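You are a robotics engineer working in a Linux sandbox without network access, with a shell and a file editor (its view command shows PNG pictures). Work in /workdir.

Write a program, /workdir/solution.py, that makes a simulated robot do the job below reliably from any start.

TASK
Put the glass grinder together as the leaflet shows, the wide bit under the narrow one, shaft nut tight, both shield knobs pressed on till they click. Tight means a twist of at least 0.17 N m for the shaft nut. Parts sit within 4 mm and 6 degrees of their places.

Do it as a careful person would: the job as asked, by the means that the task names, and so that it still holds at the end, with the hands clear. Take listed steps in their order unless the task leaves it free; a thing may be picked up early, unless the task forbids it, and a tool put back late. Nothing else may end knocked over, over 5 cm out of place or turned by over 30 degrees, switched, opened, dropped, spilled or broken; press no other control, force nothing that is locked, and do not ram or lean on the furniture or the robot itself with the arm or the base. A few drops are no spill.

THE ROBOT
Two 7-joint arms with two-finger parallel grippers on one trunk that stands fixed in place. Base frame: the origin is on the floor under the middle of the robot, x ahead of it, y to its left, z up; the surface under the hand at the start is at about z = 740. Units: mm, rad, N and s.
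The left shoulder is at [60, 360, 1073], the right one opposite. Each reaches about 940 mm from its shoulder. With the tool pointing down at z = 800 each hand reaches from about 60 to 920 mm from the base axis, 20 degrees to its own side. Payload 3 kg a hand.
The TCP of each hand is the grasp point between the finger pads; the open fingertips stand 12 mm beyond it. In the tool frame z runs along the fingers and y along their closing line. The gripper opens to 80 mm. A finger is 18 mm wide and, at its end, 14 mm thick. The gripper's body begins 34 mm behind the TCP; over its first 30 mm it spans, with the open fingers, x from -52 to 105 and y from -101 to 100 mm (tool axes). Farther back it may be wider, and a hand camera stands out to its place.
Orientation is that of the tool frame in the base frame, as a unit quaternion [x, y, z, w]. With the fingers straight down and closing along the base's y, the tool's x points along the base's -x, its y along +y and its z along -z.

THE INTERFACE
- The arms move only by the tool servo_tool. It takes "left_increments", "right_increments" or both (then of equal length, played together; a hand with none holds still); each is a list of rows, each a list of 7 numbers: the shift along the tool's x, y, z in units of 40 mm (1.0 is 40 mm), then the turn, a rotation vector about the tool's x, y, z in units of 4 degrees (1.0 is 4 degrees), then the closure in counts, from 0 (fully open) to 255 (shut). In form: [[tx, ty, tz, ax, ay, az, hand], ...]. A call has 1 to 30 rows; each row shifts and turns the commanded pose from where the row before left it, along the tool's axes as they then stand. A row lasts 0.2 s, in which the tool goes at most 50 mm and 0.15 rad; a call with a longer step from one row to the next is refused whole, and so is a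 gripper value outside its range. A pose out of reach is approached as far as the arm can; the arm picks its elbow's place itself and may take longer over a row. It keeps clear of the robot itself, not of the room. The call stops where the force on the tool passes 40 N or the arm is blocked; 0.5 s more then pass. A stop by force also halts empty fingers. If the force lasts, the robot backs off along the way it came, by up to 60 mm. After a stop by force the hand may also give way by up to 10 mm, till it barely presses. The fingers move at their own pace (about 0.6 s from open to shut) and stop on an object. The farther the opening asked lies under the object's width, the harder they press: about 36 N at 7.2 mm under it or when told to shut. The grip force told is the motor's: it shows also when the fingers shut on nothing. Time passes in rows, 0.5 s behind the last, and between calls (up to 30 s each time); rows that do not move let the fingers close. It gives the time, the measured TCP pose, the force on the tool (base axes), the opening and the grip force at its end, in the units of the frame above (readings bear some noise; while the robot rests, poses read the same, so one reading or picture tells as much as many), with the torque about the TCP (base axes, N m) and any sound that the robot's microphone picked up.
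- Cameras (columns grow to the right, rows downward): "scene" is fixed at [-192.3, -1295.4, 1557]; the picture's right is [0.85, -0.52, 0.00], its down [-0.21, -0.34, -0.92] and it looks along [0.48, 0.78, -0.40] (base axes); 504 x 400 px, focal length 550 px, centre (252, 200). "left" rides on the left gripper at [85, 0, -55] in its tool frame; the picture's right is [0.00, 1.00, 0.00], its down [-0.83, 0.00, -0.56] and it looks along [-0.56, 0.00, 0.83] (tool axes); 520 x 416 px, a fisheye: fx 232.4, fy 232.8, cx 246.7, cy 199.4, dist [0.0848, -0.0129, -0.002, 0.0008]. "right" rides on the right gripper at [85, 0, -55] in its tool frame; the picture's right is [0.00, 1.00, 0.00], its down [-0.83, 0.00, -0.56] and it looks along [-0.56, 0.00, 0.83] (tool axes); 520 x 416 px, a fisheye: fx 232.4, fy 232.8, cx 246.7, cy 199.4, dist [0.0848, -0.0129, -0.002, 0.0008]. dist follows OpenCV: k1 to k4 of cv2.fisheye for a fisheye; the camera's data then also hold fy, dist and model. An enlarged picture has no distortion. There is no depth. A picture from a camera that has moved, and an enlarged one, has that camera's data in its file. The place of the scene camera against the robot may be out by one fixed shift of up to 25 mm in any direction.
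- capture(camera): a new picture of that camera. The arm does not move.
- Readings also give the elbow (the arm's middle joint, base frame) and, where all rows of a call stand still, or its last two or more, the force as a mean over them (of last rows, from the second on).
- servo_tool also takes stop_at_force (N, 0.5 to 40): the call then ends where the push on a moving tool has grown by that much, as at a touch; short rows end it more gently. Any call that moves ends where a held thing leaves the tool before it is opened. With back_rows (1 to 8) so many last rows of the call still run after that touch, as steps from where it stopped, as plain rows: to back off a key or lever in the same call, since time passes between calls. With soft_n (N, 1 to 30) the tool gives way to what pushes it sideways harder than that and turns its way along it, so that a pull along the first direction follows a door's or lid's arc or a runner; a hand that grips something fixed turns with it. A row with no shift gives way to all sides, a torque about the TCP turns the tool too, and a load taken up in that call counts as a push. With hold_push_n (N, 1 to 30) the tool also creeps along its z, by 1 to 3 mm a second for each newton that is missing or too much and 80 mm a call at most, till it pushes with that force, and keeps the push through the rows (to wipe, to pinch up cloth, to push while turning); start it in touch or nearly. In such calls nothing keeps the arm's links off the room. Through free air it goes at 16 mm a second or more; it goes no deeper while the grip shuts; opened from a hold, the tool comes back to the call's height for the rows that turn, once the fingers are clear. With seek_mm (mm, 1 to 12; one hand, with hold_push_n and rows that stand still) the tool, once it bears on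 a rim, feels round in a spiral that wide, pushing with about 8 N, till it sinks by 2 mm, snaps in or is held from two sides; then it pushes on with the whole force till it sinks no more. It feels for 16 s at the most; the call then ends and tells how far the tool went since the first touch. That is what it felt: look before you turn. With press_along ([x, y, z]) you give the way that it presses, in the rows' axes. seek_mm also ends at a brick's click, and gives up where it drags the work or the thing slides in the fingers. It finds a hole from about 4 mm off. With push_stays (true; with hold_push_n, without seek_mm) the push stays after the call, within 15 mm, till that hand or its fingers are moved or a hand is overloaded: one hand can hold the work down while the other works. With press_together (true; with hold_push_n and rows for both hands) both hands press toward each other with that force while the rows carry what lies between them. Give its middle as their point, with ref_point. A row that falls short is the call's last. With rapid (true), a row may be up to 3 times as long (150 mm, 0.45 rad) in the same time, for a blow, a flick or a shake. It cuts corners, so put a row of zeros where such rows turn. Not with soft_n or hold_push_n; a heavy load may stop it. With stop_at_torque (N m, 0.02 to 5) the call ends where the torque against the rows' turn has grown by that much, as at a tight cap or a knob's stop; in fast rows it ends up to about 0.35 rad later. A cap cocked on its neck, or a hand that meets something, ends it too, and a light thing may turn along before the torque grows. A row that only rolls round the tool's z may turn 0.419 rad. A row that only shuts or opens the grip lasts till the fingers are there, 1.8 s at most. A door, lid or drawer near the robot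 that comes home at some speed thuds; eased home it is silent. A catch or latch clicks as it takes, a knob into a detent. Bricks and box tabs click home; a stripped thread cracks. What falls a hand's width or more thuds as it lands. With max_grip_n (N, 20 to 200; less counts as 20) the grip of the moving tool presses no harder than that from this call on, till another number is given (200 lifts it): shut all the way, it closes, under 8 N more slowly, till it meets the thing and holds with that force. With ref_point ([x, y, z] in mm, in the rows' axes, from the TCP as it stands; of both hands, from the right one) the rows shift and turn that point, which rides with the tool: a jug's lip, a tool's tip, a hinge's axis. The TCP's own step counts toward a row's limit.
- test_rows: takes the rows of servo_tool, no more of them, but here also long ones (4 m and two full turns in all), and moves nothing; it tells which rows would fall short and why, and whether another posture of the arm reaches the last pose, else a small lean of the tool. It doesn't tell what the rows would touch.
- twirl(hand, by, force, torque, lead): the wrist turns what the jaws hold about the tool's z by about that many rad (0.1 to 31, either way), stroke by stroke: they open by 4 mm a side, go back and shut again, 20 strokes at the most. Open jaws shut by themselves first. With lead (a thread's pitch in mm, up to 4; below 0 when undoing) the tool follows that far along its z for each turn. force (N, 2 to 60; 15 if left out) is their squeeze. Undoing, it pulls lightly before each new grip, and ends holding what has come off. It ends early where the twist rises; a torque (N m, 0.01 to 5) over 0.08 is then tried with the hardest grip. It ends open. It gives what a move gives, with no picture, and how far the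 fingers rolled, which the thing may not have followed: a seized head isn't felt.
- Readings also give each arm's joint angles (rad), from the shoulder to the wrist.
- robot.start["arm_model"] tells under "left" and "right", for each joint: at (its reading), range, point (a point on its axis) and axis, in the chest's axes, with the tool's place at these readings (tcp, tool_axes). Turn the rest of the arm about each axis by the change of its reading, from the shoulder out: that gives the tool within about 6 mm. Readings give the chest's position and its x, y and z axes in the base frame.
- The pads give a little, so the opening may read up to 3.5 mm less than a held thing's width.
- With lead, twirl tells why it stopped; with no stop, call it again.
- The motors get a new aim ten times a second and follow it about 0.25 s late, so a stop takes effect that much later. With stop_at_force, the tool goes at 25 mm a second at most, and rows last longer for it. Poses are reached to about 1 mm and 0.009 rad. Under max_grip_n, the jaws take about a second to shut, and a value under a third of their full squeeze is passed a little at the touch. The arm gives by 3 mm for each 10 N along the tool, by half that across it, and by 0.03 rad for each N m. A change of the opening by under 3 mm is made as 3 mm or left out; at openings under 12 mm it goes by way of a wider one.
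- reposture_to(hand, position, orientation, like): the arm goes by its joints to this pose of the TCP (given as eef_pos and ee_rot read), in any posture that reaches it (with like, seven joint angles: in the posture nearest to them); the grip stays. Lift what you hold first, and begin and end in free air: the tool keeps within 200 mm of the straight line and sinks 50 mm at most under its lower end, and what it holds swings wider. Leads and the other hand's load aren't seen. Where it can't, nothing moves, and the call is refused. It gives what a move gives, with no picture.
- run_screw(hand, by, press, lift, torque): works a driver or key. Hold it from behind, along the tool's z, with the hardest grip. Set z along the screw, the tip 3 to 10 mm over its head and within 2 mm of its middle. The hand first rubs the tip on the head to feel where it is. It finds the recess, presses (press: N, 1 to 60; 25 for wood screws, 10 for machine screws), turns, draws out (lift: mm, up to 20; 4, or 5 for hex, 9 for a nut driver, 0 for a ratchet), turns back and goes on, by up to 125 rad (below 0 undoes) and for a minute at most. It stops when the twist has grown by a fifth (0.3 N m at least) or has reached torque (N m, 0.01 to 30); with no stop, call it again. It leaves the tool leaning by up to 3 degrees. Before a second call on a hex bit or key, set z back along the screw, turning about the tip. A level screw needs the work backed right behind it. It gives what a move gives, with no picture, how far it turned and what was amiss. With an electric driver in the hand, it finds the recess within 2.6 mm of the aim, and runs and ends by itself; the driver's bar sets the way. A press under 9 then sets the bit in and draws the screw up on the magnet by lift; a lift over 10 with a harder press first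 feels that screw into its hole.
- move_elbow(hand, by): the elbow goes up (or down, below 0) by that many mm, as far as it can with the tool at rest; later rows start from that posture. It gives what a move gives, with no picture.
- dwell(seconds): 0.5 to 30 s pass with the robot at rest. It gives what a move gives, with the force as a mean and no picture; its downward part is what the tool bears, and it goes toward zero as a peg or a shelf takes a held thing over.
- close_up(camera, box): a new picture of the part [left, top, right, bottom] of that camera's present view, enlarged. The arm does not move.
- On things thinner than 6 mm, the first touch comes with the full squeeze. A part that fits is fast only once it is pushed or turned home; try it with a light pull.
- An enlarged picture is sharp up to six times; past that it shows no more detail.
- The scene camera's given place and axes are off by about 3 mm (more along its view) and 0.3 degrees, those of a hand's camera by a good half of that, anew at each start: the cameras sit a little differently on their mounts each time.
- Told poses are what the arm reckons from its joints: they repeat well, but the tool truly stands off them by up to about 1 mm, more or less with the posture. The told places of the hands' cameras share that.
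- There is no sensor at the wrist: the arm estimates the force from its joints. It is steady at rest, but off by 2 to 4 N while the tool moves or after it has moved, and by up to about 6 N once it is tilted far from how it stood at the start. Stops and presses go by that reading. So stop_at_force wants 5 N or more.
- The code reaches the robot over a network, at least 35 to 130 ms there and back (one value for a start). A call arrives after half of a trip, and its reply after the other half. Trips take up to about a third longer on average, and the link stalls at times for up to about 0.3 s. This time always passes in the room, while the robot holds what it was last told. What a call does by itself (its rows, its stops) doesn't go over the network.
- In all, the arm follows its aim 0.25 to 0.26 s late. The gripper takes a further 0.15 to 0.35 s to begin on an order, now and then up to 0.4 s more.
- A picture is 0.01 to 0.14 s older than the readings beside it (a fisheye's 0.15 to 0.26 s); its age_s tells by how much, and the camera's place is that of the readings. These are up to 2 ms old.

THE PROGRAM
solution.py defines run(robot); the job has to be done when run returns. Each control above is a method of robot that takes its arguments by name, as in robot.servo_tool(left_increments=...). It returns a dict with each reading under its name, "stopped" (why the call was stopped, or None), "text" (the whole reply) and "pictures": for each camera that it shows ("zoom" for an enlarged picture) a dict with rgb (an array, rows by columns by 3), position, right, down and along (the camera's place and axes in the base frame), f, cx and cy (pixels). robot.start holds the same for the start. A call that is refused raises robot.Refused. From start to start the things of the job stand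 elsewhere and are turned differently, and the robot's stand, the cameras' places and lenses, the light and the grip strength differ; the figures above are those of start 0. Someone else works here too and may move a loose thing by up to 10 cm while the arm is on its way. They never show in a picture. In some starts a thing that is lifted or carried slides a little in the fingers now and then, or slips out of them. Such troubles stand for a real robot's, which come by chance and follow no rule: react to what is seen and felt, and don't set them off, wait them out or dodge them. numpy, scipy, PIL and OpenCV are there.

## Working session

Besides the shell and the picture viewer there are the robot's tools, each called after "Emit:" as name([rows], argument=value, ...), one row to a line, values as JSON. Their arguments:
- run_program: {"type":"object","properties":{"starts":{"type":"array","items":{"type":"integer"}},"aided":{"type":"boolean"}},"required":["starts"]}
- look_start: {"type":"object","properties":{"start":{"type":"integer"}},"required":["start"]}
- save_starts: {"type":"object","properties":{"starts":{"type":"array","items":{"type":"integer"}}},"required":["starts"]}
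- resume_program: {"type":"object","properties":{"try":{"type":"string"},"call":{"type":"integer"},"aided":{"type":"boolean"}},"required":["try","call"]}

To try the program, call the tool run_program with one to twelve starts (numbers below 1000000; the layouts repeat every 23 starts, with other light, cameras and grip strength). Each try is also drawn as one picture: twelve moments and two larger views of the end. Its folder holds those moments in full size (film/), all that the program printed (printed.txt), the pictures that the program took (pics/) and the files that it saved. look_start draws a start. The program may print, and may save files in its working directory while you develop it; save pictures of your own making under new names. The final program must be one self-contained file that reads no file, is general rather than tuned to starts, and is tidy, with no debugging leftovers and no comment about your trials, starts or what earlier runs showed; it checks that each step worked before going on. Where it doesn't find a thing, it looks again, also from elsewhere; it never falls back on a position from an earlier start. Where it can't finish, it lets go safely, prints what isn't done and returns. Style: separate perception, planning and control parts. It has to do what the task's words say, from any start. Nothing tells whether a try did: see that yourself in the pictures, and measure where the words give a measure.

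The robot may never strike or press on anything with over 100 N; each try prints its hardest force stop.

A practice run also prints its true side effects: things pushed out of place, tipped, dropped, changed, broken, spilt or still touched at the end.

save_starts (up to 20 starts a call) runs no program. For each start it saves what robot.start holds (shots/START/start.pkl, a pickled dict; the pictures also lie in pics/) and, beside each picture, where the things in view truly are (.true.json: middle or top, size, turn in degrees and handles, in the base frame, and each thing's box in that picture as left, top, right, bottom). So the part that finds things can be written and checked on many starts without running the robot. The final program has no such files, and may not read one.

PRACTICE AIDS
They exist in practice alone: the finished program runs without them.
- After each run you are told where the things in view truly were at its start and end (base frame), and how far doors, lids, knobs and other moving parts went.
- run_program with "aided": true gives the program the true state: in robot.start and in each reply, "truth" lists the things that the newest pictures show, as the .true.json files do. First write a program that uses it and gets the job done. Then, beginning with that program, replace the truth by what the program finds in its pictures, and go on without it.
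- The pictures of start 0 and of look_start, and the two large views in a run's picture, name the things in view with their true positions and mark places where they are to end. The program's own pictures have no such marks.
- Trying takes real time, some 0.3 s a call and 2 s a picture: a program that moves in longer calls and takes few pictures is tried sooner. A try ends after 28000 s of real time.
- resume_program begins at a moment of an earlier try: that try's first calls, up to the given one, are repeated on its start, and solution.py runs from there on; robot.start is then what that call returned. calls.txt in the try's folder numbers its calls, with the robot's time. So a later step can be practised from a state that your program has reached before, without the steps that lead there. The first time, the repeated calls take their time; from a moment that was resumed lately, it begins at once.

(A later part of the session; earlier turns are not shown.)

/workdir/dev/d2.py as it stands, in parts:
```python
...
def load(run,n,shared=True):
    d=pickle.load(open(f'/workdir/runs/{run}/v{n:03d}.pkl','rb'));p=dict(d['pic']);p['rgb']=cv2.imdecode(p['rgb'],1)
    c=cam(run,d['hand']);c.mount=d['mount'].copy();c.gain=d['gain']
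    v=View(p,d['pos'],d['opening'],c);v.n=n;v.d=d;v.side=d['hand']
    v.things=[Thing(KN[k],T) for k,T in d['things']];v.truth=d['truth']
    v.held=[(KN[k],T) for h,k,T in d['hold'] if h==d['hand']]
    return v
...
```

```bash
cd /workdir; cat src/survey.py
```

```text
from vision import *

# ======================================================================
# PERCEPTION: what stands where on the table
# ======================================================================

SURE, LIKELY, DOUBTFUL, UNLIKELY = 0.6, 0.42, 0.3, 0.25
MAP_CORNER, MAP_CELL, MAP_SIZE = np.array([200.0, -700.0]), 2.0, (520, 880)


def map_cells(x, y):
    """Where in the height map some places are."""
    row, column = (np.floor((values - low) / MAP_CELL).astype(np.int32) for values, low in zip((x, y), MAP_CORNER))
    return row * MAP_SIZE[1] + column


@functools.lru_cache(60)
def relief(shape, *numbers):
    """The window of the height map that a body covers, and its heights there; the numbers are its pose."""
    pose = np.reshape(numbers, (4, 4))
    middle, half = shape.extent(pose)[:, :2]
    window = tuple(map(slice, *(np.clip((middle + side * half - MAP_CORNER) // MAP_CELL + (side > 0), 0, MAP_SIZE).astype(int)
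                                for side in SIDES)))
    cells = (np.moveaxis(np.mgrid[window], 0, -1) + 0.5) * MAP_CELL + MAP_CORNER
    return window, np.array([shape.tops(pose, np.pad(row, ((0, 0), (0, 1)))) for row in cells], np.float32).reshape(cells.shape[:2])


def height_map(bodies):
    heights = np.zeros(MAP_SIZE, np.float32)
    for shape, pose in bodies:
        window, tops = relief(shape, *pose.ravel())
        heights[window] = np.maximum(heights[window], tops)
    return heights


class Scene:
    """The things found so far, the fixed obstacles, and the part of the table top that things may stand on."""

    def __init__(self):
        self.things, self.fixtures = [], []
        self.low, self.high = np.array([240.0, -560.0]), np.array([1200.0, 1000.0])

    def add(self, kind, pose):
        self.things.append(Thing(kind, pose))
        return self.things[-1]

    def of_kind(self, kind):
        return [thing for thing in self.things if thing.kind is kind]

    def bodies(self, *left_out):
        return [thing.body for thing in self.things if thing not in left_out]

    def floors(self, points, *left_out):
        """The height of the top on which something would lie at each point."""
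        heights = np.full(len(points), TABLE)
        for thing in self.things:
            if thing.kind.bears and thing not in left_out:
                low, high = thing.kind.shape.boxes[0]
                x, y = (points[:, :2] - thing.pose[:2, 3]).dot(thing.pose[:2, :2]).T
                over = (x > low[0]) & (x < high[0]) & (y > low[1]) & (y < high[1])
                heights[over] = np.maximum(heights[over], carry(thing.pose, (0, 0, high[2]))[2])
        return heights

    def cells(self, step):
        ticks = [np.arange(low, high, step) for low, high in zip(self.low, self.high)]
        return np.stack([*np.meshgrid(*ticks, indexing="ij"), np.full([len(t) for t in ticks], TABLE)], -1)

    def pieces(self, floors):
        """The corners of the convex pieces of all things, but for the bases of some that serve as floors."""
        return [carry(thing.pose, thing.kind.shape.pieces[thing in floors:]) for thing in self.things]


def best_of(findings):
    """Of some poses, each with its agreement, the one that agrees best."""
    return max(findings, key=lambda found: found[1])


def votes(points, colour, views, pieces):
    """For each of a sheet of points: the share of the pictures with a free sight of it that show the colour there."""
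    coloured, seen = np.zeros((2, *points.shape[:2]), np.float32)
    points = points.astype(np.float32)
    for view in views:
        free = view.uncovered(pieces)
        x, y, depth = cv2.split(cv2.transform(points, inverse(view.pose)[:3]))
        zoom = np.float32(view.focal) / np.maximum(depth, 1)
        columns, rows = x * zoom + np.float32(view.middle[0]), y * zoom + np.float32(view.middle[1])
        coloured += cv2.remap(view.mask(colour) * free, columns, rows, cv2.INTER_LINEAR)
        seen += cv2.remap(free, columns, rows, cv2.INTER_LINEAR)
    return coloured / (seen + 0.5)


def find_walls(scene, views):
    """Bounds the table by where its colour ends, and stands walls at its far and left edges."""
    cells = scene.cells(8.0)
    top = votes(cells, "table", views, []) > 0.4
    for axis in (0, 1):
        ticks = np.moveaxis(cells[..., axis], axis, 0)[:, 0][top.sum(1 - axis) >= 12]
        scene.high[axis] = ticks.max()
    stand_walls(scene)


def stand_walls(scene):
    far, left = scene.high
    for xs, ys, zs in (((far, far + 200), (-1500, left + 200), (0, 2500)), ((-500, far), (left, left + 200), (0, 2500)),
                       ((240, far), (-1500, left), (TABLE - 200, TABLE))):
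        scene.fixtures.append((Shape(400).box(xs, ys, zs, weight=0), SAME))


def find_leaflet(scene, views):
    """The pose of the leaflet, which stands facing the robot, and how well the pictures agree."""
    found = [(None, 0.0)]
    for spot in likely_spots(scene, LEAFLET, views, 130, ())[:3]:
        near = [view for view in views if view.shows(view.project(spot + ring(12) * 170)).any()]
        poses = [LEAFLET.resting(turn(Z, yaw) @ LEAFLET.lies[0], *spot[:2], TABLE + 4.5) for yaw in range(-12, 13, 2)]
        found.append(search(LEAFLET, poses, patch(130, 6, X, Y), near, [], 6, belief((15, 15, 2), (0.1, 0.5, 5)), 4))
    return best_of(found)


def leaflet_stand(leaflet):
    """A body that fills the room under the leaflet."""
    stand = Shape(20)
    for height in range(50, 251, 50):
        stand.box((0.58 * height + 6, 200), (-170, 170), (0, height), weight=0)
    return stand, flat_pose(*leaflet.pose[:2, 3], TABLE, heading(leaflet.pose[:3, 1]) - 90)


def likely_spots(scene, kind, views, rise, floors):
    """Where the colour of a thing gathers in about its size, rise above the table or a floor; the likeliest first."""
    size = min(kind.shape.radius / 3, np.sort(np.ptp(kind.shape.bounds, axis=0))[1] / 2)
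    step = min(10.0, max(3.5, size / 3))
    cells = scene.cells(step)
    others = [thing for thing in scene.things if thing not in floors]
    cells[..., 2] = scene.floors(cells.reshape(-1, 3), *others).reshape(cells.shape[:2]) + rise
    shares = votes(cells, kind.colour, views, scene.pieces(floors))
    blobs = cv2.GaussianBlur(shares, (0, 0), size / step) - 0.7 * cv2.GaussianBlur(shares, (0, 0), 3 * size / step)
    reach = 2 * round(2 * size / step) + 1
    peaks = (blobs == cv2.dilate(blobs, np.ones((reach, reach)))) & (blobs > max(0.015, 0.15 * blobs.max()))
    return cells[peaks][np.argsort(-blobs[peaks])]


def best_views(views, spot, radius, blockers, count):
    """The pictures that show most of a ball, and largest."""
    probes = spot + ring(8) * radius * 0.7
    views = sorted((view for view in views if view.shows(view.project(spot))), key=lambda view: -view.scale(spot))[:8]
    merits = [view.unhidden(probes, view.in_the_way(blockers, spot, radius)).mean() ** 2 * view.scale(spot) for view in views]
    return [views[k] for k in np.argsort(merits)[::-1][:count] if merits[k] > 0.2 * max(merits)]


@functools.lru_cache(None)
def lying_turns(kind, step):
    """The ways in which a thing can rest on a level top, each at yaws so close that its rim moves by about two steps."""
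    count = 4 * math.ceil(2 * math.pi * kind.shape.radius / (2 * step) / 4)
    yaws = [turn(Z, 360 * k / count) for k in range(count)]
    return [(lie, yaws[:next((k for k in range(1, count) if kind.gap(yaws[k] @ lie, lie)[1] < 1.0), count)]) for lie in kind.lies]


def find_lying(scene, kind, spot, within, views, tilt=0.4):
    """The pose in which a thing best rests flat near a spot, and how well the pictures agree with it."""
    step = round(max(1.2 + kind.shape.radius / 35, within / 8), 1)
    floors = [TABLE]
    if kind.shape.radius < 80:
        floors = np.unique(scene.floors(spot + patch(within, within / 2, X, Y)).round())
    poses = [kind.resting(yaw @ lie, *spot[:2], floor) for lie, yaws in lying_turns(kind, step) for yaw in yaws for floor in floors]
    tilt = max(tilt, kind.wobble)
    return search(kind, poses, patch(within, step, X, Y), views, scene.bodies(), step, belief((15, 15, 1.2), (tilt, tilt, 20)), 3)


def soles(shape, lie, step):
    """A few points of a lying body's underside, from its middle; they are drawn in, so that it may graze its neighbours."""
    points = carry(lie, shape.skin - shape.centre)
    points[:, :2] -= np.clip(points[:, :2], -step, step)
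    points = points[np.argsort(points[:, 2])]
    return points[np.unique(np.round(points[:, :2] / (2 * step)), axis=0, return_index=True)[1]]


def resting_poses(scene, kind, spot, within, step):
    """The turns in which a thing can rest on what stands near a spot, flat or aslant; each with the offsets at which it does."""
    heights, offsets = np.maximum(height_map(scene.fixtures + scene.bodies()), TABLE), patch(within, step, X, Y)
    cells = map_cells(*(spot + offsets).T[:2])[:, None, None] - map_cells(*spot[:2])
    for lie, yaws in lying_turns(kind, step):
        points = soles(kind.shape, lie, step)
        swings = np.minimum(np.degrees(2 * step / (abs(points[:, :2]).max(0) + step)), 22.0)
        angles = np.array([pair for pair in itertools.product(*(swing * np.arange(-8, 9) for swing in swings)) if length(pair) < 46])
        tilts = np.array([turn(Y, pitch) @ turn(X, roll) for pitch, roll in angles])
        for yaw in yaws:
            x, y, z = np.moveaxis((yaw @ tilts)[:, :3, :3] @ points.T, 1, 0).astype(np.float32)
            rises = (heights.take(cells + map_cells(x + spot[0], y + spot[1]), mode="clip") - z).max(2)
            lowest = (rises + 0.05 * abs(angles).sum(1)).argmin(1)
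            for k in np.unique(lowest):
                yield (shift(*spot) @ yaw @ tilts[k] @ lie @ shift(*-kind.shape.centre),
                       offsets[lowest == k] + np.outer(rises[lowest == k, k] - spot[2], Z))


def find_fallen(scene, kind, spot, within, views):
    """Like find_lying, for a thing that may lie on others or lean on them."""
    step = round(1.6 + kind.shape.radius / 35 + within / 150, 1)
    spot = np.array([*spot[:2], scene.floors(spot[None])[0] + 10])
    found = list(resting_poses(scene, kind, spot, within, step))
    highest = max(150, min(own[:, 2].min() for _, own in found))
    poses, offsets = zip(*((pose, own[own[:, 2] <= highest]) for pose, own in found if own[:, 2].min() <= highest))
    return search(kind, poses, list(offsets), views, scene.bodies(), step, FREE, 8)


def find_tumbled(scene, kind, guess, views):
    """Like find_fallen, close to a first guess, whatever the thing may lean on."""
    step = round(2 + kind.shape.radius / 25, 1)
    swing = min(20.0, math.degrees(2 * step / kind.shape.radius))
    longest = np.argmax(np.ptp(kind.shape.bounds, axis=0))
    lies = sorted((yaw @ lie for lie, yaws in lying_turns(kind, 1.3 * step) for yaw in yaws),
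                  key=lambda lie: -abs(lie[:3, longest] @ guess[:3, longest]))
    tilts = [SAME] + [turn(axis, swing * k) for k in (1, 2) for axis in ring(5 * k)]
    centre = carry(guess, kind.shape.centre)
    poses = [shift(*centre) @ tilt @ lie @ shift(*-kind.shape.centre) for lie in lies[:16] for tilt in tilts]
    return search(kind, poses, patch(4 * step, step, X, Y, Z), views, scene.bodies(), step, FREE, 6)


def sunk(scene, kind, pose):
    """How deep a thing would be in the table or in another thing; less in light ones, which may have been pushed aside."""
    depths = [TABLE - carry(pose, kind.shape.corners)[:, 2].min()]
    for other in scene.things:
        depth = -clearance(kind.shape, pose, *other.body, 1.0)
        if length(carry(pose, kind.shape.centre) - other.centre) < 10 and kind.colour == other.kind.colour:
            depth = math.inf
        elif other.kind.can_be_set_down or other.kind is BOARD and kind is POST and pose[2, 2] > 0.99:
            depth = min(depth, 2.5)
        depths.append(depth - 2.5 * (other.kind in LOADS))
    return max(depths)


def plausible(scene, kind, pose, views):
    """A pose with its agreement, which is less if the thing would be sunk into something, or colourless and half hidden."""
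    score = agreement(kind, pose, views, scene.bodies(), 0.35 if kind.coloured else 0.8)
    return pose, score * ramp(-sunk(scene, kind, pose), -3.5, 3.0)


def find_alike(scene, kind, guess, views):
    """The best of the poses near a guess in which a thing fills about the same room, and how well the pictures agree."""
    size, step, turns = np.ptp(kind.shape.bounds, axis=0), 1.2 + kind.shape.radius / 80, []
    for rotation in Rotation.create_group("O").as_matrix():
        pose = guess @ kind.about_centre(frame(rotation, 0))
        if abs(abs(rotation) @ size - size).max() < 13 and all(kind.gap(pose, other)[1] > 1 for other in turns):
            turns.append(pose)
    swing = min(12.0, math.degrees(2 * step / kind.shape.radius))
    tilts = [kind.about_centre(turn(axis, swing)) for axis in (0 * X, X, Y, Z, -X, -Y, -Z)]
    found = (search(kind, [pose @ tilt for tilt in tilts], patch(5 * step, step, X, Y, Z), views, scene.bodies(), step, FREE, 2)
             for pose in turns)
    return best_of(plausible(scene, kind, pose, views) for pose, _ in found)


def pegs_shown(pose, view, blockers):
    """How much greyer or less orange a picture is where a pose has the fence's steel pegs than beside them."""
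    pegs = np.array([(40 * a, 0, z) for a in SIDES for z in (1.5, 3, 4.5, 6)])
    probes = pegs[:, None, None] + np.add.outer((0, -10, 10), np.linspace(-2, 2, 9))[..., None] * X
    steel = sample(view.mask("grey") - view.mask("orange"), view.project(carry(pose, probes))).max(2)
    free = view.unhidden(carry(pose, pegs), [*blockers, view.hand, (bar_shape(), pose)])
    return (steel[:, 0] - steel[:, 1:].mean(1))[free].sum() / max(free.sum(), 4)


def rolled_right(kind, pose, views, blockers):
    """A thing's pose as it is; but the fence's is rolled about its bar if pictures show the pegs on another side."""
    if kind is not FENCE:
        return pose
    rolls = [pose @ shift(0, 0, 16) @ turn(X, roll) @ shift(0, 0, -16) for roll in (0, 180, 90, 270)]
    fits = [refit(kind, roll, views, blockers, belief((2, 2, 2), (5, 5, 5))) for roll in rolls]
    shown = [max(pegs_shown(roll, view, blockers) for view in views) * (score > 0.6 * fits[0][1]) for roll, score in fits]
    return fits[np.argmax(shown)][0] if max(shown) > max(shown[0], 0) + 0.45 else pose


def find_resting(scene, kind, spot, within, views):
    """The pose in which a thing rests near a spot, flat if that fits as well; and how well the pictures agree."""
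    flat = plausible(scene, kind, find_lying(scene, kind, spot, within, views)[0], views)
    if flat[1] > SURE:
        return flat
    found = [flat, plausible(scene, kind, find_fallen(scene, kind, spot, within + 0.25 * kind.shape.radius, views)[0], views)]
    for guess, _ in found[::-1]:
        if best_of(found)[1] < SURE + 0.1:
            found.append(plausible(scene, kind, find_tumbled(scene, kind, guess, views)[0], views))
    best = best_of([*found, find_alike(scene, kind, best_of(found)[0], views)])
    return best if best[1] > flat[1] + 0.05 else flat


def refit(kind, pose, views, blockers, trust):
    """A pose fitted anew from close by, and how well the pictures agree with it."""
    pose = fit(kind.shape, pose, views, blockers, trust, (2.5, 2.0, 1.5, 1.0, 0.8, 0.7))
    return pose, agreement(kind, pose, views, blockers)


def leaning(kind, pose):
    """A standing thing at each lean that its slot allows, the least first."""
    return [pose @ turn(X, lean) for lean in sorted(range(-int(kind.wobble), int(kind.wobble) + 1), key=abs)]


def find_near(kind, pose, views, blockers, offsets):
    """The pose of a standing thing, or else a much better one at one of some offsets; and how well the pictures agree."""
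    trust = belief((2, 2, 0.7), (kind.wobble, 0.4, 3) if kind.wobble > 1 else (0.4, 0.4, 3),
                   pose[:3, :3] if kind.wobble > 1 else np.eye(3), pose[:3, 3] - carry(pose, kind.shape.centre))
    kept = refit(kind, pose, views, blockers, trust)
    other = search(kind, leaning(kind, pose), offsets, views, blockers, 1.2, trust, 3)
    return other if other[1] > kept[1] + 0.05 else kept


def find_level(kind, guess, reach, swing, views, blockers):
    """The pose of a thing that stands on the table within some mm and degrees of a guess, and how well the pictures agree."""
    step = max(1.5, reach / 22)
    guesses = [levelled(guess, TABLE) @ turn(Z, yaw) for yaw in sorted(np.arange(-swing, swing + 1, step / 1.5 + 0.5), key=abs)]
    return search(kind, guesses, patch(reach, step, X, Y), views, blockers, step, LEVEL, 3)


def fit_group(scene, members, views, start, trust):
    """The pose of a thing, fitted to pictures along with those of its riders that sit firmly."""
    base, *riders = firm = [thing for thing in members if thing.kind.wobble < 1]
    return fit(base.kind.shape, start, views, scene.bodies(*firm), trust, (3, 2.5, 2, 1.5, 1, 0.8, 0.7),
               [(thing.kind.shape, inverse(base.pose) @ thing.pose) for thing in riders])


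def refit_group(scene, members, views, start, trust):
    """Moves a thing and its riders to where pictures show them; tells how well these agree."""
    change = fit_group(scene, members, views, start, trust) @ inverse(members[0].pose)
    for thing in members:
        thing.pose = change @ thing.pose
    return max(agreement(thing.kind, thing.pose, views, scene.bodies(thing), 0.15)
               for thing in members if thing.kind.bears)


def align(scene, members, views):
    """Shifts pictures till they show a thing and its riders where these are thought to be, as the arms err by a little."""
    home = members[0].pose
    for view in views:
        seen = fit_group(scene, members, [view], home, belief((0.5, 0.5, 0.5), (0.005, 0.005, 0.005)))
        view.tool = moved(view.tool, (home - seen)[:3, 3])
    return views


def find_held(kind, hold, tool, squash, views, blockers):
    """The pose of a part between the pads, where it may have slid or swung; squash is the share left of its width.

    Pictures from the other hand tell nothing finer across the pads, and edge-on ones nothing along them.
    """
    kind = replace(kind, shape=kind.shape.squashed(hold[1, :3], squash)) if kind.is_soft else kind
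    axes, pivot = tool[:3, :3], -tool[:3, :3] @ carry(hold, kind.shape.centre)
    is_own = gap(views[0].tool, tool)[0] < 10
    is_edge_on = is_own and kind.is_slim and abs(hold[1, 0]) < 0.5
    if is_edge_on or sum(Tracing(kind.shape, tool @ hold, view, blockers).share for view in views) < 0.25:
        return refit(kind, tool @ hold, views, blockers, belief((0.02, 0.4, 0.02), (1.0, 0.01, 1.0), axes, pivot))[0]
    across, tilt = (0.4, 1.0) if is_own else (0.02, 0.01)
    kept = refit(kind, tool @ hold, views, blockers, belief((1.0, across, 0.6), (tilt, 1.5, tilt), axes, pivot))
    swing = min(8.0, math.degrees(3 / kind.shape.radius))
    guesses = [tool @ turn(Y, swing * k) @ hold for k in sorted(range(-6, 7), key=abs)]
    slid = search(kind, guesses, patch(10, 1.2, axes[:, 0], axes[:, 2]), views, blockers, 1.2,
                  belief((5, across, 5), (1.5 * tilt, 10, 1.5 * tilt), axes, pivot), 3)
    return (slid if slid[1] > kept[1] + 0.08 else kept)[0]


def find_seated(step, seat, views, blockers):
    """The pose of a part in its seat, on the way into it or cocked at its entry, and how well the pictures agree."""
    kind, in_slot = step.kind, step.kind.wobble > 1
    trust = belief((2 if in_slot else 1, 0.5, 0.5), (kind.wobble, 0.4, 0.4), seat[:3, :3], -seat[:3, :3] @ kind.shape.centre)
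    along, heights = patch(10 * in_slot, 1.2, seat[:3, 0]), np.arange(3, step.entry + 2, 1.0)[:, None, None] * Z
    home = search(kind, leaning(kind, seat), along, views, blockers, 1.2, trust, 3)
    trust = belief((1, 1, 0.7), (max(kind.wobble, 2), 2, 1), seat[:3, :3])
    proud = search(kind, leaning(kind, seat), (heights + along).reshape(-1, 3), views, blockers, 1.2, trust, 3)
    best = proud if proud[1] > home[1] + 0.08 else home
    if best[1] > SURE or not (kind.is_round and kind.can_be_set_down):
        return best
    entering = moved(seat, Z * (step.entry - 3))
    slants = [entering @ kind.about_centre(turn(axis, tilt)) for tilt in (15, 30, 45) for axis in ring(10)]
    cocked = search(kind, slants, patch(7, 1.2, X, Y, Z), views, blockers, 1.2, FREE, 4)
    return cocked if cocked[1] > best[1] + 0.1 else best


def find_candidates(scene, kind, views, rise, floors=(), near=None):
    """Poses in which wide pictures may show a thing, with their agreement; the likeliest first.

    A thing without a colour of its own is looked for tile by tile, outward from a point.
    """
    doubtful, tiles = [], scene.cells(120.0).reshape(-1, 3) + (40, 40, rise)
    spots = (likely_spots(scene, kind, views, rise, floors)[:8 if kind.shape.radius < 30 else 6] if kind.coloured
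             else sorted(tiles, key=lambda tile: length(tile - (tiles.mean(0) if near is None else near)))[:3 * len(views)])
    for spot in spots:
        close = best_views(views, spot, kind.shape.radius, scene.bodies(), 3)
        if close:
            found = (find_lying(scene, kind, spot, 6 + 0.4 * kind.shape.radius, close, 2.0) if kind.coloured
                     else find_alike(scene, kind, find_fallen(scene, kind, spot, 85, close)[0], close))
            depth = sunk(scene, kind, found[0])
            if found[1] > LIKELY and depth < 7:
                yield found
            elif depth < 7 + 0.1 * kind.shape.radius:
                doubtful.append(found)
    yield from sorted(doubtful, key=lambda found: -found[1])
```

```bash
cd /workdir/dev; cat d2.py | head -50; cat log.py | head -150 | cut -c1-200; sed -n '886,900p' ../runs/051_start200/calls.txt | cut -c1-200
```

```text
from data import *
from scout import *
import parts
KN={k.name:k for k in vars(parts).values() if isinstance(k,Kind)}
_c={}
def cam(run,h):
    if (run,h) not in _c:
        st=pickle.load(open('/workdir/shots/0/start.pkl','rb'));_c[run,h]=Camera(st['pictures'][h])
    return _c[run,h]
def load(run,n,shared=True):
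    d=pickle.load(open(f'/workdir/runs/{run}/v{n:03d}.pkl','rb'));p=dict(d['pic']);p['rgb']=cv2.imdecode(p['rgb'],1)
    c=cam(run,d['hand']);c.mount=d['mount'].copy();c.gain=d['gain']
    v=View(p,d['pos'],d['opening'],c);v.n=n;v.d=d;v.side=d['hand']
    v.things=[Thing(KN[k],T) for k,T in d['things']];v.truth=d['truth']
    v.held=[(KN[k],T) for h,k,T in d['hold'] if h==d['hand']]
    return v
def scene_of(v):
    sc=Scene();sc.things=list(v.things);return sc
def show(run,ns,cols=3,size=520,marks=True):
    ims=[]
    for n in ns:
        v=load(run,n)
        held=[k for k,T in v.held]
        b=[t.body for t in v.things]+[(k.shape,v.tool@T) for k,T in v.held]
        im=overlay(v,[],1)
        if marks:
            im=cv2.resize((255*(v.rgb[:,:,::-1]/255.)**.75).astype(np.uint8),None,fx=1,fy=1)
            for i,(shape,pose) in enumerate(b):
                if carry(inverse(v.pose),carry(pose,shape.centre))[2]<20: continue
                P,o,w,c,sh=v.outline(shape,pose,[v.hand]+b[:i]+b[i+1:],500)
                for (a,bb) in (v.project(P)+0.5): cv2.circle(im,(int(a),int(bb)),0,(0,255,0),-1)
            im=np.ascontiguousarray(im[::-1,::-1])
        cv2.putText(im,str(n),(4,18),0,0.6,(255,255,255),2);ims.append(im)
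    montage(ims,cols,size)
if __name__=='__main__':
    show(sys.argv[1],[int(a) for a in sys.argv[4:]],int(sys.argv[2]),abs(int(sys.argv[3])),int(sys.argv[3])>0)
import pickle,time,traceback,sys
np.set_printoptions(precision=2,suppress=True,linewidth=200)
TK={'grinder housing':HOUSING,'shaft seal':SEAL,'wide grinding bit':WIDE_BIT,'narrow grinding bit':NARROW_BIT,'wick sponge':SPONGE,'filler block':FILLER,'straight fence':FENCE,'wide splash guard':WIDE
DEV={'n':0,'calls':0,'t0':time.time(),'log':open('log.txt','w'),'truth':[],'clock':0,'w':None}
class DevCap(BaseException): pass
def log(*a):
    print('[%d c%d t%.0f]'%(DEV['n'],DEV['calls'],DEV['clock']),*a,file=DEV['log']);DEV['log'].flush()
def truth_err(kind,pose):
    c=carry(pose,kind.shape.centre)
    ts=[t for t in DEV['truth'] if TK.get(t['name']) is kind]
    if not ts: return ''
    t=min(ts,key=lambda t:length(c-t['centre']))
    return 'err %s tr(yaw %s tilt %s)'%((c-t['centre']).round(1),t.get('yaw'),t.get('tilt'))
def desc(kind,pose):
    return '%s %s yaw %.1f tilt %.1f %s'%(kind.name,carry(pose,kind.shape.centre).round(1),heading(pose[:3,0]),angle_between(pose[:3,2],Z),truth_err(kind,pose))
_call=Link.call
def call(self,name,**k):
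    DEV['calls']+=1
    if time.time()-DEV['t0']>DEV.get('cap',5000) or DEV.get('mish',0)>DEV.get('most',16): raise DevCap('dev cap')
    r=_call(self,name,**k)
    DEV['clock']=self.readings.get('clock',0)
    if r.get('truth') and name=='close_up': DEV['truth']=r['truth'] if isinstance(r['truth'],list) else r['truth']['things']
    if name not in ('close_up','dwell') and (name!='reposture_to' or r.get('stopped')):
        opts={a:b for a,b in k.items() if 'increments' not in a}
        h=k.get('hand') or ('left' if 'left_increments' in k else 'right')
        extra=[l for l in r['text'].split('\n') if not l.startswith(('left_','right_','chest','clock','left joints','right joints','stops so far'))]
        if set(opts)-{'stop_at_force'} or r.get('stopped') or extra:
            log('  ',name,h,opts,self.readings[h+'_eef_pos'],'F',self.readings[h+'_ft_force'],'w',self.readings[h+'_grip_width'],self.readings[h+'_finger_force'],'|'.join(extra)[:420])
    return r
Link.call=call
_pic=Arm.picture
def picture(self,box):
    v=_pic(self,box);v.n=DEV['n']
    p=self.link.readings['pictures']['zoom']
    w=DEV['w']
    pickle.dump(dict(pic={k:(cv2.imencode('.png',x)[1] if k=='rgb' else x) for k,x in p.items()},pos=self.reading('eef_pos'),opening=self.opening,hand=self.name,mount=self.camera.mount,gain=self.camer
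        things=[(t.kind.name,t.pose) for t in w.scene.things],hold=[(a.name,a.load.kind.name,a.hold) for a in w.arms if a.load],call=DEV['calls']),open('v%03d.pkl'%DEV['n'],'wb'))
    DEV['n']+=1
    return v
Arm.picture=picture
def wrap(cls,name,after):
    f=getattr(cls,name) if not isinstance(cls,dict) else cls[name]
    def g(*a,**k):
        t=time.process_time();r=f(*a,**k);after(r,time.process_time()-t,*a);return r
    if isinstance(cls,dict): cls[name]=g
    else: setattr(cls,name,g)
_init=Scout.__init__
def init(self,robot):
    _init(self,robot);DEV['w']=self
    pickle.dump(dict({k:v for k,v in robot.start.items() if k!='pictures'},cams={h:{k:v for k,v in robot.start['pictures'][h].items() if k!='rgb'} for h in ('left','right')}),open('start.pkl','wb'))
Scout.__init__=init
def dump_scene(w,name):
    pickle.dump(dict(things=[(t.kind.name,t.pose) for t in w.scene.things],high=w.scene.high,mounts=[a.camera.mount for a in w.arms],gains=[a.camera.gain for a in w.arms]),open(name,'wb'))
wrap(Scout,'examine',lambda r,dt,*a:log('examine',desc(r[0].kind,r[0].pose),'score %.2f'%r[1],'%.1fs'%dt))
wrap(Scout,'find',lambda r,dt,s,k,*a:r or log('NOT FOUND',k.name))
import resource
wrap(Scout,'survey',lambda r,dt,w:(dump_scene(w,'scene.pkl'),log('survey done cpu %.0f real %.0f'%(dt,time.time()-DEV['t0']))))
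wrap(Arm,'calibrate',lambda r,dt,a:log('calib',a.camera.mount[:3,3]-NOMINAL_MOUNT[:3,3]))
wrap(Scout,'measure_housing',lambda r,dt,w,m:log('housing',desc(HOUSING,m[0].pose)))
wrap(Scout,'measure_loads',lambda r,dt,w,m:[log('load',desc(t.kind,t.pose)) for t in m[1:]])

def dump_state(w,name,**k):
    pickle.dump(dict(things=[(t.kind.name,t.pose) for t in w.scene.things],high=w.scene.high,mounts=[a.camera.mount for a in w.arms],
      readings={a:b for a,b in w.link.readings.items() if a not in ('pictures','truth')},loads=[(w.scene.things.index(a.load),a.hold) if a.load else None for a in w.arms],**k),open(name,'wb'))
def _fp(r,dt,arm,target,space):
    if r is None:
        n='nopath%d.pkl'%DEV['calls'];dump_state(DEV['w'],n,arm=arm.name,target=target);log('NO PATH',n,arm.name,target[:3,3],'%.1fs'%dt)
    elif dt>3: log('slow path %.1f'%dt)
wrap(globals(),'find_path',_fp)
_mi=Mishap.__init__
def mi(self,*a): Exception.__init__(self,*a);log('MISHAP',*a)
Mishap.__init__=mi

def dump_job(w,name):
    dump_state(w,name,gains=[a.camera.gain for a in w.arms],closures=[a.closure for a in w.arms],secured=[w.steps.index(s) for s in w.secured],
       placed=[(w.steps.index(s),w.scene.things.index(t)) for s,t in w.placed.items()],calls=DEV['calls'],n=DEV['n'])
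def resumed(robot,folder,name):
    d=pickle.load(open(folder+'/'+name,'rb'))
    st=pickle.load(open(folder+'/start.pkl','rb'));st.update(d['readings'])
    st.update({k:v for k,v in robot.start.items() if k!='pictures'})
    class R:
        start=st
        def __getattr__(s,n): return getattr(robot,n)
    st['pictures']={h:dict(p,rgb=np.zeros((416,520,3))) for h,p in st['cams'].items()}
    w=Job(R());KN={k.name:k for k in globals().values() if isinstance(k,Kind)}
    for k,T in d['things']: w.scene.add(KN[k],frame(Rotation.from_matrix(T[:3,:3]).as_matrix(),T[:3,3]))
    w.secured={w.steps[s] for s in d.get('secured',[s for s,t in d['placed']])}
    w.scene.high=d['high'];stand_walls(w.scene)
    for t in w.scene.of_kind(LEAFLET): w.scene.fixtures.append(leaflet_stand(t))
    for a,m,g,c in zip(w.arms,d['mounts'],d['gains'],d['closures']): a.camera.mount,a.camera.gain,a.closure=m,g,c
    for s,t in d['placed']: w.placed[w.steps[s]]=w.scene.things[t]
    for s,t in w.placed.items():
        if 'secured' not in d: t.pose=w.housing.pose@s.seat
    for a,l in zip(w.arms,d['loads']):
        if l:
            a.load,a.hold=w.scene.things[l[0]],l[1];a.grasp=Grasp(a.load.kind,inverse(a.hold),min(a.load.kind.pinches,key=lambda p:abs(p.width-a.opening-1)))
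    DEV['calls']=d['calls'];DEV['n']=d['n'];w.at=name[5:7]
    return w
def rel(w,pose):
    T=inverse(w.housing.pose)@pose
    return 'inH %s'%(T[:3,3].round(1),)
def tl(tool): 
    l,y=lean_and_yaw(tool);return '%s yaw %.0f lean %.0f'%(tool[:3,3].round(),y,np.degrees(length(l)))
def before(cls,name,fn):
    f=getattr(cls,name)
    def g(*a,**k): fn(*a);return f(*a,**k)
    setattr(cls,name,g)
def _do(w,step):
    if w.is_done(step): return
    n='state%02d_%d.pkl'%(w.steps.index(step),DEV['calls']);dump_job(w,n);log('=====',step.name,n,'cpu %.0f real %.0f'%(time.process_time(),time.time()-DEV['t0']))
before(Job,'do',_do)
before(Job,'clear_the_way',lambda w:(dump_job(w,'stateCC_%d.pkl'%DEV['calls']),log('===== clear')))
wrap(globals(),'plan_room',lambda r,dt,arms,th,*a:log('room for',th.kind.name,r and (r[0][0].kind.name,r[1],[t.kind.name for t in r[2]]),'%.1fs'%dt))
wrap(globals(),'plan_route',lambda r,dt,arms,th,*a:(r is None or sys._getframe(3).f_code.co_name!='first_stranded') and log('route',th.kind.name,th.centre.round(),r and ('%.1f'%r.cost,r.pick.arm.name,
wrap(globals(),'plan_regrip',lambda r,dt,*a:log('regrip',r and (r.arm.name,tl(r.tool)),'%.1fs'%dt))
wrap(globals(),'find_seated',lambda r,dt,step,seat,views,*a:log('   SEATED',np.round(DEV['w'].offset(step,r[0]),1),'s %.2f'%r[1],true_offset(DEV['w'],step),[v.n for v in views]))
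def true_offset(w,step):
    hs=[t for t in DEV['truth'] if t['name']=='grinder housing'];ts=[t for t in DEV['truth'] if TK.get(t['name']) is step.kind]
    if not hs or not ts: return ''
    H=flat_pose(*hs[0]['centre'],heading(w.housing.pose[:3,0]))@shift(*-HOUSING.shape.centre);c=carry(H@step.seat,step.kind.shape.centre)
    t=min(ts,key=lambda t:length(c-t['centre']));return 'TRUE off %s tilt %s'%((t['centre']-c).round(),t['tilt'])
def dv(a,b,c): return (deviation(a,b,c)*[1,1,1,57.3,57.3,57.3]).round(1)
wrap(globals(),'refit',lambda r,dt,k,p,views,*a:log('   refit',desc(k,r[0]),'d',dv(r[0],p,k.shape.centre),'s %.2f'%r[1],[v.n for v in views]) if sys._getframe(2).f_code.co_name not in ('find_held','fi
wrap(globals(),'find_held',lambda r,dt,k,hold,tool,sq,views,*a:log('   held',k.name,'d(tool)',dv(inverse(tool)@r,hold,k.shape.centre),truth_err(k,r),[v.n for v in views],'%.1fs'%dt))
wrap(globals(),'refit_group',lambda r,dt,sc,m,views,start,*a:log('   group',m[0].kind.name,'d',dv(m[0].pose,start,m[0].kind.shape.centre),truth_err(m[0].kind,m[0].pose),'s %.2f'%r,[v.n for v in views]
before(Job,'recover',lambda w:(DEV.update(mish=DEV.get('mish',0)+1),isinstance(sys.exc_info()[1],Mishap) or log('BUG',traceback.format_exc()[-1500:])))
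wrap(globals(),'find_swing',lambda r,dt,arm,sp:log('SWING',arm.name,arm.joints,len(r),'%.1fs'%dt))
wrap(Handler,'lower',lambda r,dt,*a:log('   lowered, left %.1f'%r))
before(Arm,'check_grip',lambda a,*b:log('   grip',a.opening,a.reading('finger_force')))
wrap(globals(),'find_near',lambda r,dt,k,p,views,*a:log('   near',desc(k,r[0]),'d',dv(r[0],p,k.shape.centre),'s %.2f'%r[1],[v.n for v in views]))
886 1524.2 s dwell
887 1525.1 s servo_tool
888 1526.7 s servo_tool
889 1528.1 s servo_tool
890 1529.1 s dwell
891 1529.2 s close_up
892 1529.3 s close_up
893 1531.8 s servo_tool
894 1537.2 s servo_tool
895 1542.6 s servo_tool
896 1544.0 s reposture_to
897 1545.7 s servo_tool
898 1546.8 s dwell
899 1546.8 s close_up
900 1547.0 s close_up
```

```bash
cd /workdir/dev; python3 d2.py 051_start200 4 400 170 171 172 181 182 183 184 185 194 195 196 197; python3 - <<'E'
import pickle
for n in (170,172,173,181,183):
    d=pickle.load(open(f'/workdir/runs/051_start200/v{n:03d}.pkl','rb'))
    print(n,[(t['name'],t['centre'],t.get('yaw'),t.get('tilt')) for t in d['truth'] if 'rack' in t['name'] or 'guard' in t['name']])
E
```

```text
170 [('wide splash guard', [814.0, -188.0, 794.0], 0.0, 4), ('narrow splash guard', [815.0, -93.0, 794.0], 0.0, 4), ('narrow splash guard', [815.0, -138.0, 794.0], 0.0, 4)]
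172 [('wide splash guard', [813.0, -188.0, 841.0], -1.0, 4), ('narrow splash guard', [814.0, -93.0, 841.0], -1.0, 4), ('narrow splash guard', [814.0, -138.0, 841.0], -1.0, 4)]
173 [('wide splash guard', [705.0, 183.0, 897.0], 91.0, 1), ('narrow splash guard', [860.0, -382.0, 741.0], 155.0, 90), ('narrow splash guard', [802.0, -140.0, 741.0], 16.0, 90)]
181 [('wide splash guard', [709.0, 183.0, 852.0], 91.0, 4), ('narrow splash guard', [860.0, -382.0, 741.0], 155.0, 90), ('narrow splash guard', [802.0, -140.0, 741.0], 16.0, 90)]
183 [('wide splash guard', [709.0, 183.0, 852.0], 91.0, 4), ('narrow splash guard', [860.0, -382.0, 741.0], 155.0, 90), ('narrow splash guard', [802.0, -140.0, 741.0], 16.0, 90)]
```

View /tmp/m.png

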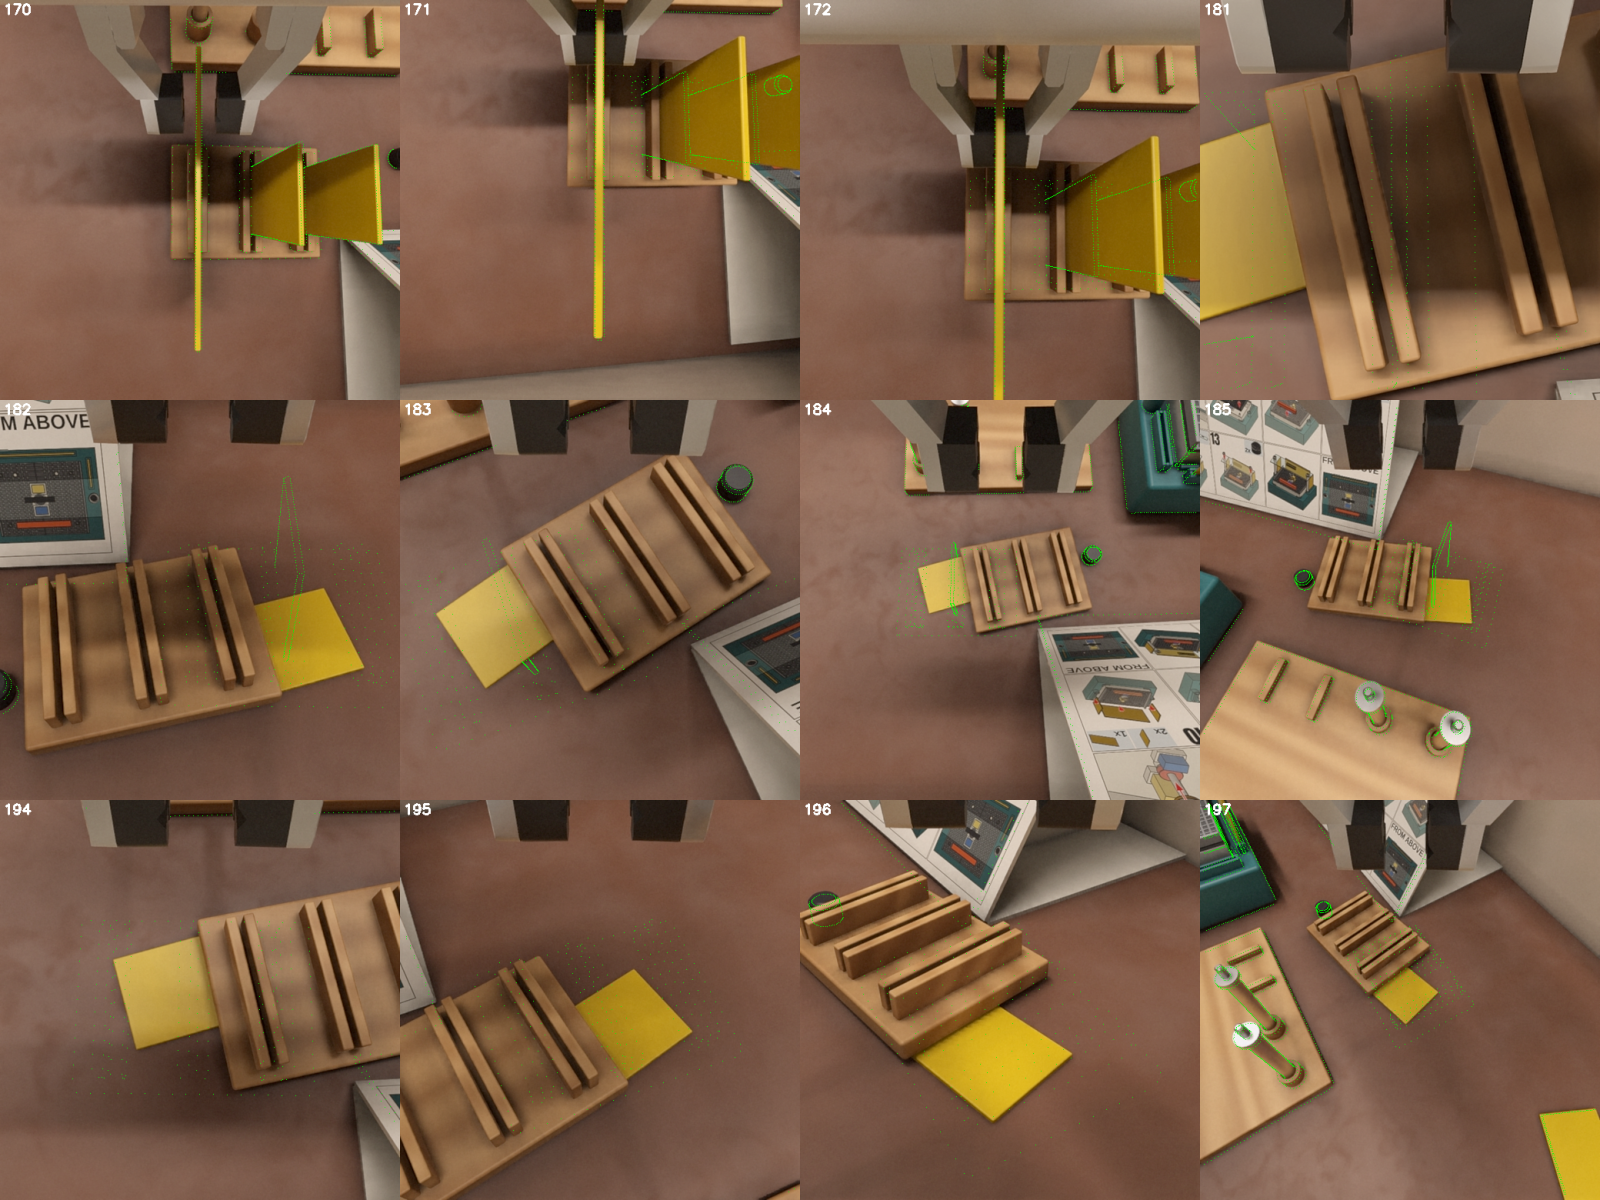

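```bash
cd /workdir; cat src/handle.py
```

```text
from scout import *

# ======================================================================
# CONTROL: picking up, setting down and handing over
# ======================================================================

TOUCH = 7.0
DRAGGING = 10.0
SLIDING = {HOUSING: 38.0, BOARD: 28.0, RACK: 28.0}
STAND_OFF = 50.0
GIVE = 0.3


class Handler(Scout):
    """Takes parts up and passes them on, and checks each move by sight and by feel.

    shunned holds the grasps that have been tried lately; others are preferred to them.
    """

    def __init__(self, robot):
        super().__init__(robot)
        self.shunned = []

    def fetch(self, thing, stance):
        """Picks a thing up and lifts it clear."""
        self.take_hold(thing, stance)
        self.lift(stance.arm)

    def take_hold(self, thing, stance):
        arm, grasp, kind = stance.arm, stance.grasp, thing.kind
        own, out = inverse(thing.pose) @ stance.tool, way_out(stance.tool)
        self.shunned.append(stance.tool)
        self.go(arm, withdrawn(arm, stance.tool, out * STAND_OFF))
        arm.set_opening(stance.opening)
        self.confirm(thing, arm.views(carry(thing.pose, kind.shape.corners)))
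        tool = thing.pose @ own
        arm.slide(moved(tool, out * 25))
        if arm.feel(tool, TOUCH, 4.0):
            raise Mishap(f"the fingers met something on their way to the {kind.name}")
        arm.aim(tool)
        hold = inverse(grasp.pose)
        if grasp.is_by_tips:
            arm.feel(moved(tool, -Z * 5.5), TOUCH, 1.0)
            hold = inverse(arm.pose) @ thing.pose
        arm.grip(thing, grasp, hold)

    def confirm(self, thing, views):
        """Fits a standing thing's pose anew; it counts as lost if it is not there any more."""
        pose, score = find_near(thing.kind, thing.pose, views, self.scene.bodies(thing), patch(3, 1.2, X, Y))
        pose = rolled_right(thing.kind, pose, views, self.scene.bodies(thing))
        if score < DOUBTFUL or thing.kind.gap(pose, thing.pose)[0] > 4:
            self.forget(thing, may_stand=True)
            raise Mishap(f"the {thing.kind.name} is not where it was")
        thing.pose = pose

    def lift(self, arm):
        """Draws the load out of whatever it stands in."""
        space, (shape, pose) = Space(self.obstacles()), arm.load.body
        rise = next((rise for rise in (22, 35, 50, 65) if space.room(shape, moved(pose, Z * rise), 2.0) > 0), 80)
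        if arm.feel(withdrawn(arm, arm.pose, Z * rise), 15.0, 5.0):
            raise Mishap(f"the {arm.load.kind.name} is caught")
        arm.slide(withdrawn(arm, arm.pose, Z * 25))
        self.check_hold(arm)

    def check_hold(self, arm, views=None):
        """Measures how the load sits in the fingers, and whether it is there at all; tells whether it has slid."""
        arm.check_grip()
        thing, kind = arm.load, arm.load.kind
        views = views or arm.views(carry(thing.pose, kind.shape.corners))
        blockers = [*self.scene.bodies(thing), (hand_shape(round(arm.opening)), arm.pose)]
        thing.pose = find_held(kind, arm.hold, arm.pose, min(1.0, (arm.opening + GIVE) / arm.grasp.width), views, blockers)
        distance, angle = kind.gap(arm.pose @ arm.hold, thing.pose)
        arm.hold = inverse(arm.pose) @ thing.pose
        return distance > 3 or angle > 4

    def side_views(self, arm, points):
        """Pictures of some points by the faces of a hand's load, taken by the other hand if it can get there."""
        other, thing, views = self.other(arm), arm.load, []
        holder = arm_bodies(arm, arm.pose, arm.joints, arm.opening)
        _, tool = find_viewpoint([other], thing.centre, thing.kind.shape.radius, Space([*self.obstacles(), *holder, thing.body]),
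                                 holder, edge_on(arm.pose, thing.centre))
        if tool is not None:
            with contextlib.suppress(Mishap):
                self.travel(other, tool)
                views = other.views(points)
            self.park(other)
        return views

    def lower(self, arm, pose):
        """Lets the load down to a pose; tells how far above it the load met something."""
        tool = arm.bearing(pose)
        if arm.pose[2, 3] > tool[2, 3] + 14 and arm.feel(moved(tool, Z * 10), TOUCH, 4.0):
            return arm.pose[2, 3] - tool[2, 3]
        arm.feel(moved(tool, -Z * 1.5), TOUCH, 1.5)
        return arm.pose[2, 3] - tool[2, 3]

    def let_go(self, arm):
        """Opens the fingers and draws them clear."""
        arm.release()
        out = way_out(arm.pose)
        arm.slide(withdrawn(arm, arm.pose, out * STAND_OFF), 10.0)

    def set_down(self, arm, stance):
        """Puts the load on the table, and looks how it has come to rest; returns it."""
        thing, pose = arm.load, stance.part
        self.go(arm, arm.bearing(moved(pose, Z * 35)))
        self.check_hold(arm)
        arm.aim(arm.bearing(moved(pose, Z * 8)))
        self.lower(arm, pose)
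        self.let_go(arm)
        return self.find_again(thing)

    def slide(self, group, way):
        """Takes a group of things by one of them, slides it along the table, and measures it anew."""
        handle, stance = plan_slide(self.arms, group, way, self.obstacles(*group), self.shunned) or (None, None)
        if stance is None:
            raise Mishap(f"no hand can slide the {group[0].kind.name}")
        arm, poses, self.kept = stance.arm, [thing.pose for thing in group], group
        try:
            self.take_hold(handle, stance)
            arm.load, start = None, arm.pose
            arm.feel(moved(start, way), SLIDING[group[0].kind], 5.0)
            poses = [moved(pose, (arm.pose - start)[:3, 3] * (1, 1, 0)) for pose in poses]
            self.let_go(arm)
        finally:
            arm.load, self.kept = None, []
            for thing, pose in zip(group, poses):
                thing.pose = pose
            (self.measure_loads if group[0].kind in LOADS else self.measure_housing)(group)

    def drag(self, thing, start, end):
        """Draws a flat thing along the table under the fingertips, and looks where it has got to."""
        arm = start.arm
        self.go(arm, withdrawn(arm, start.tool, Z * STAND_OFF))
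        arm.set_opening(start.grasp.opening)
        self.confirm(thing, arm.views(carry(thing.pose, thing.kind.shape.corners)))
        arm.slide(moved(start.tool, Z * 10))
        arm.feel(moved(start.tool, -Z * (HOVER + 5)), TOUCH, 2.0)
        touch, way = arm.pose, end.tool[:3, 3] - start.tool[:3, 3]
        arm.press(DRAGGING, [touch] * 4 + straight(touch, moved(touch, way), 6.0))
        thing.pose = moved(thing.pose, (arm.pose[:3, 3] - touch[:3, 3]) * (1, 1, 0))
        arm.servo(straight(arm.pose, moved(arm.pose, Z * STAND_OFF), 8.0))
        self.find_again(thing)

    def hand_over(self, give, take):
        """Passes the load of one hand to the other."""
        giver, taker, thing, own = give.arm, take.arm, give.arm.load, take.grasp.pose
        corners = thing.kind.shape.corners
        self.go(giver, give.tool)
        self.check_hold(giver)
        self.travel(taker, thing.pose @ own @ shift(0, 0, -65))
        try:
            taker.set_opening(take.grasp.opening + 6)
            blockers = [*self.scene.bodies(thing), (hand_shape(round(giver.opening)), giver.pose)]
            sliding = 0.02 if thing.kind.is_slim else 1.0
            trust = belief((1.5 * sliding, 1.5, 1.5 * sliding), (0.7, 0.7 * sliding, 0.7), taker.pose[:3, :3])
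            pose, _ = refit(thing.kind, thing.pose, taker.views(carry(thing.pose, corners)), blockers, trust)
            taker.slide(pose @ own @ shift(0, 0, -30))
            if taker.feel(pose @ own, TOUCH, 4.0):
                raise Mishap(f"the hands met over the {thing.kind.name}")
            taker.aim(pose @ own)
            taker.grip(thing, take.grasp, inverse(own))
            giver.release()
        finally:
            empty = giver if taker.load else taker
            empty.slide(empty.pose @ shift(0, 0, -65), 10.0)
        self.check_hold(taker)
```

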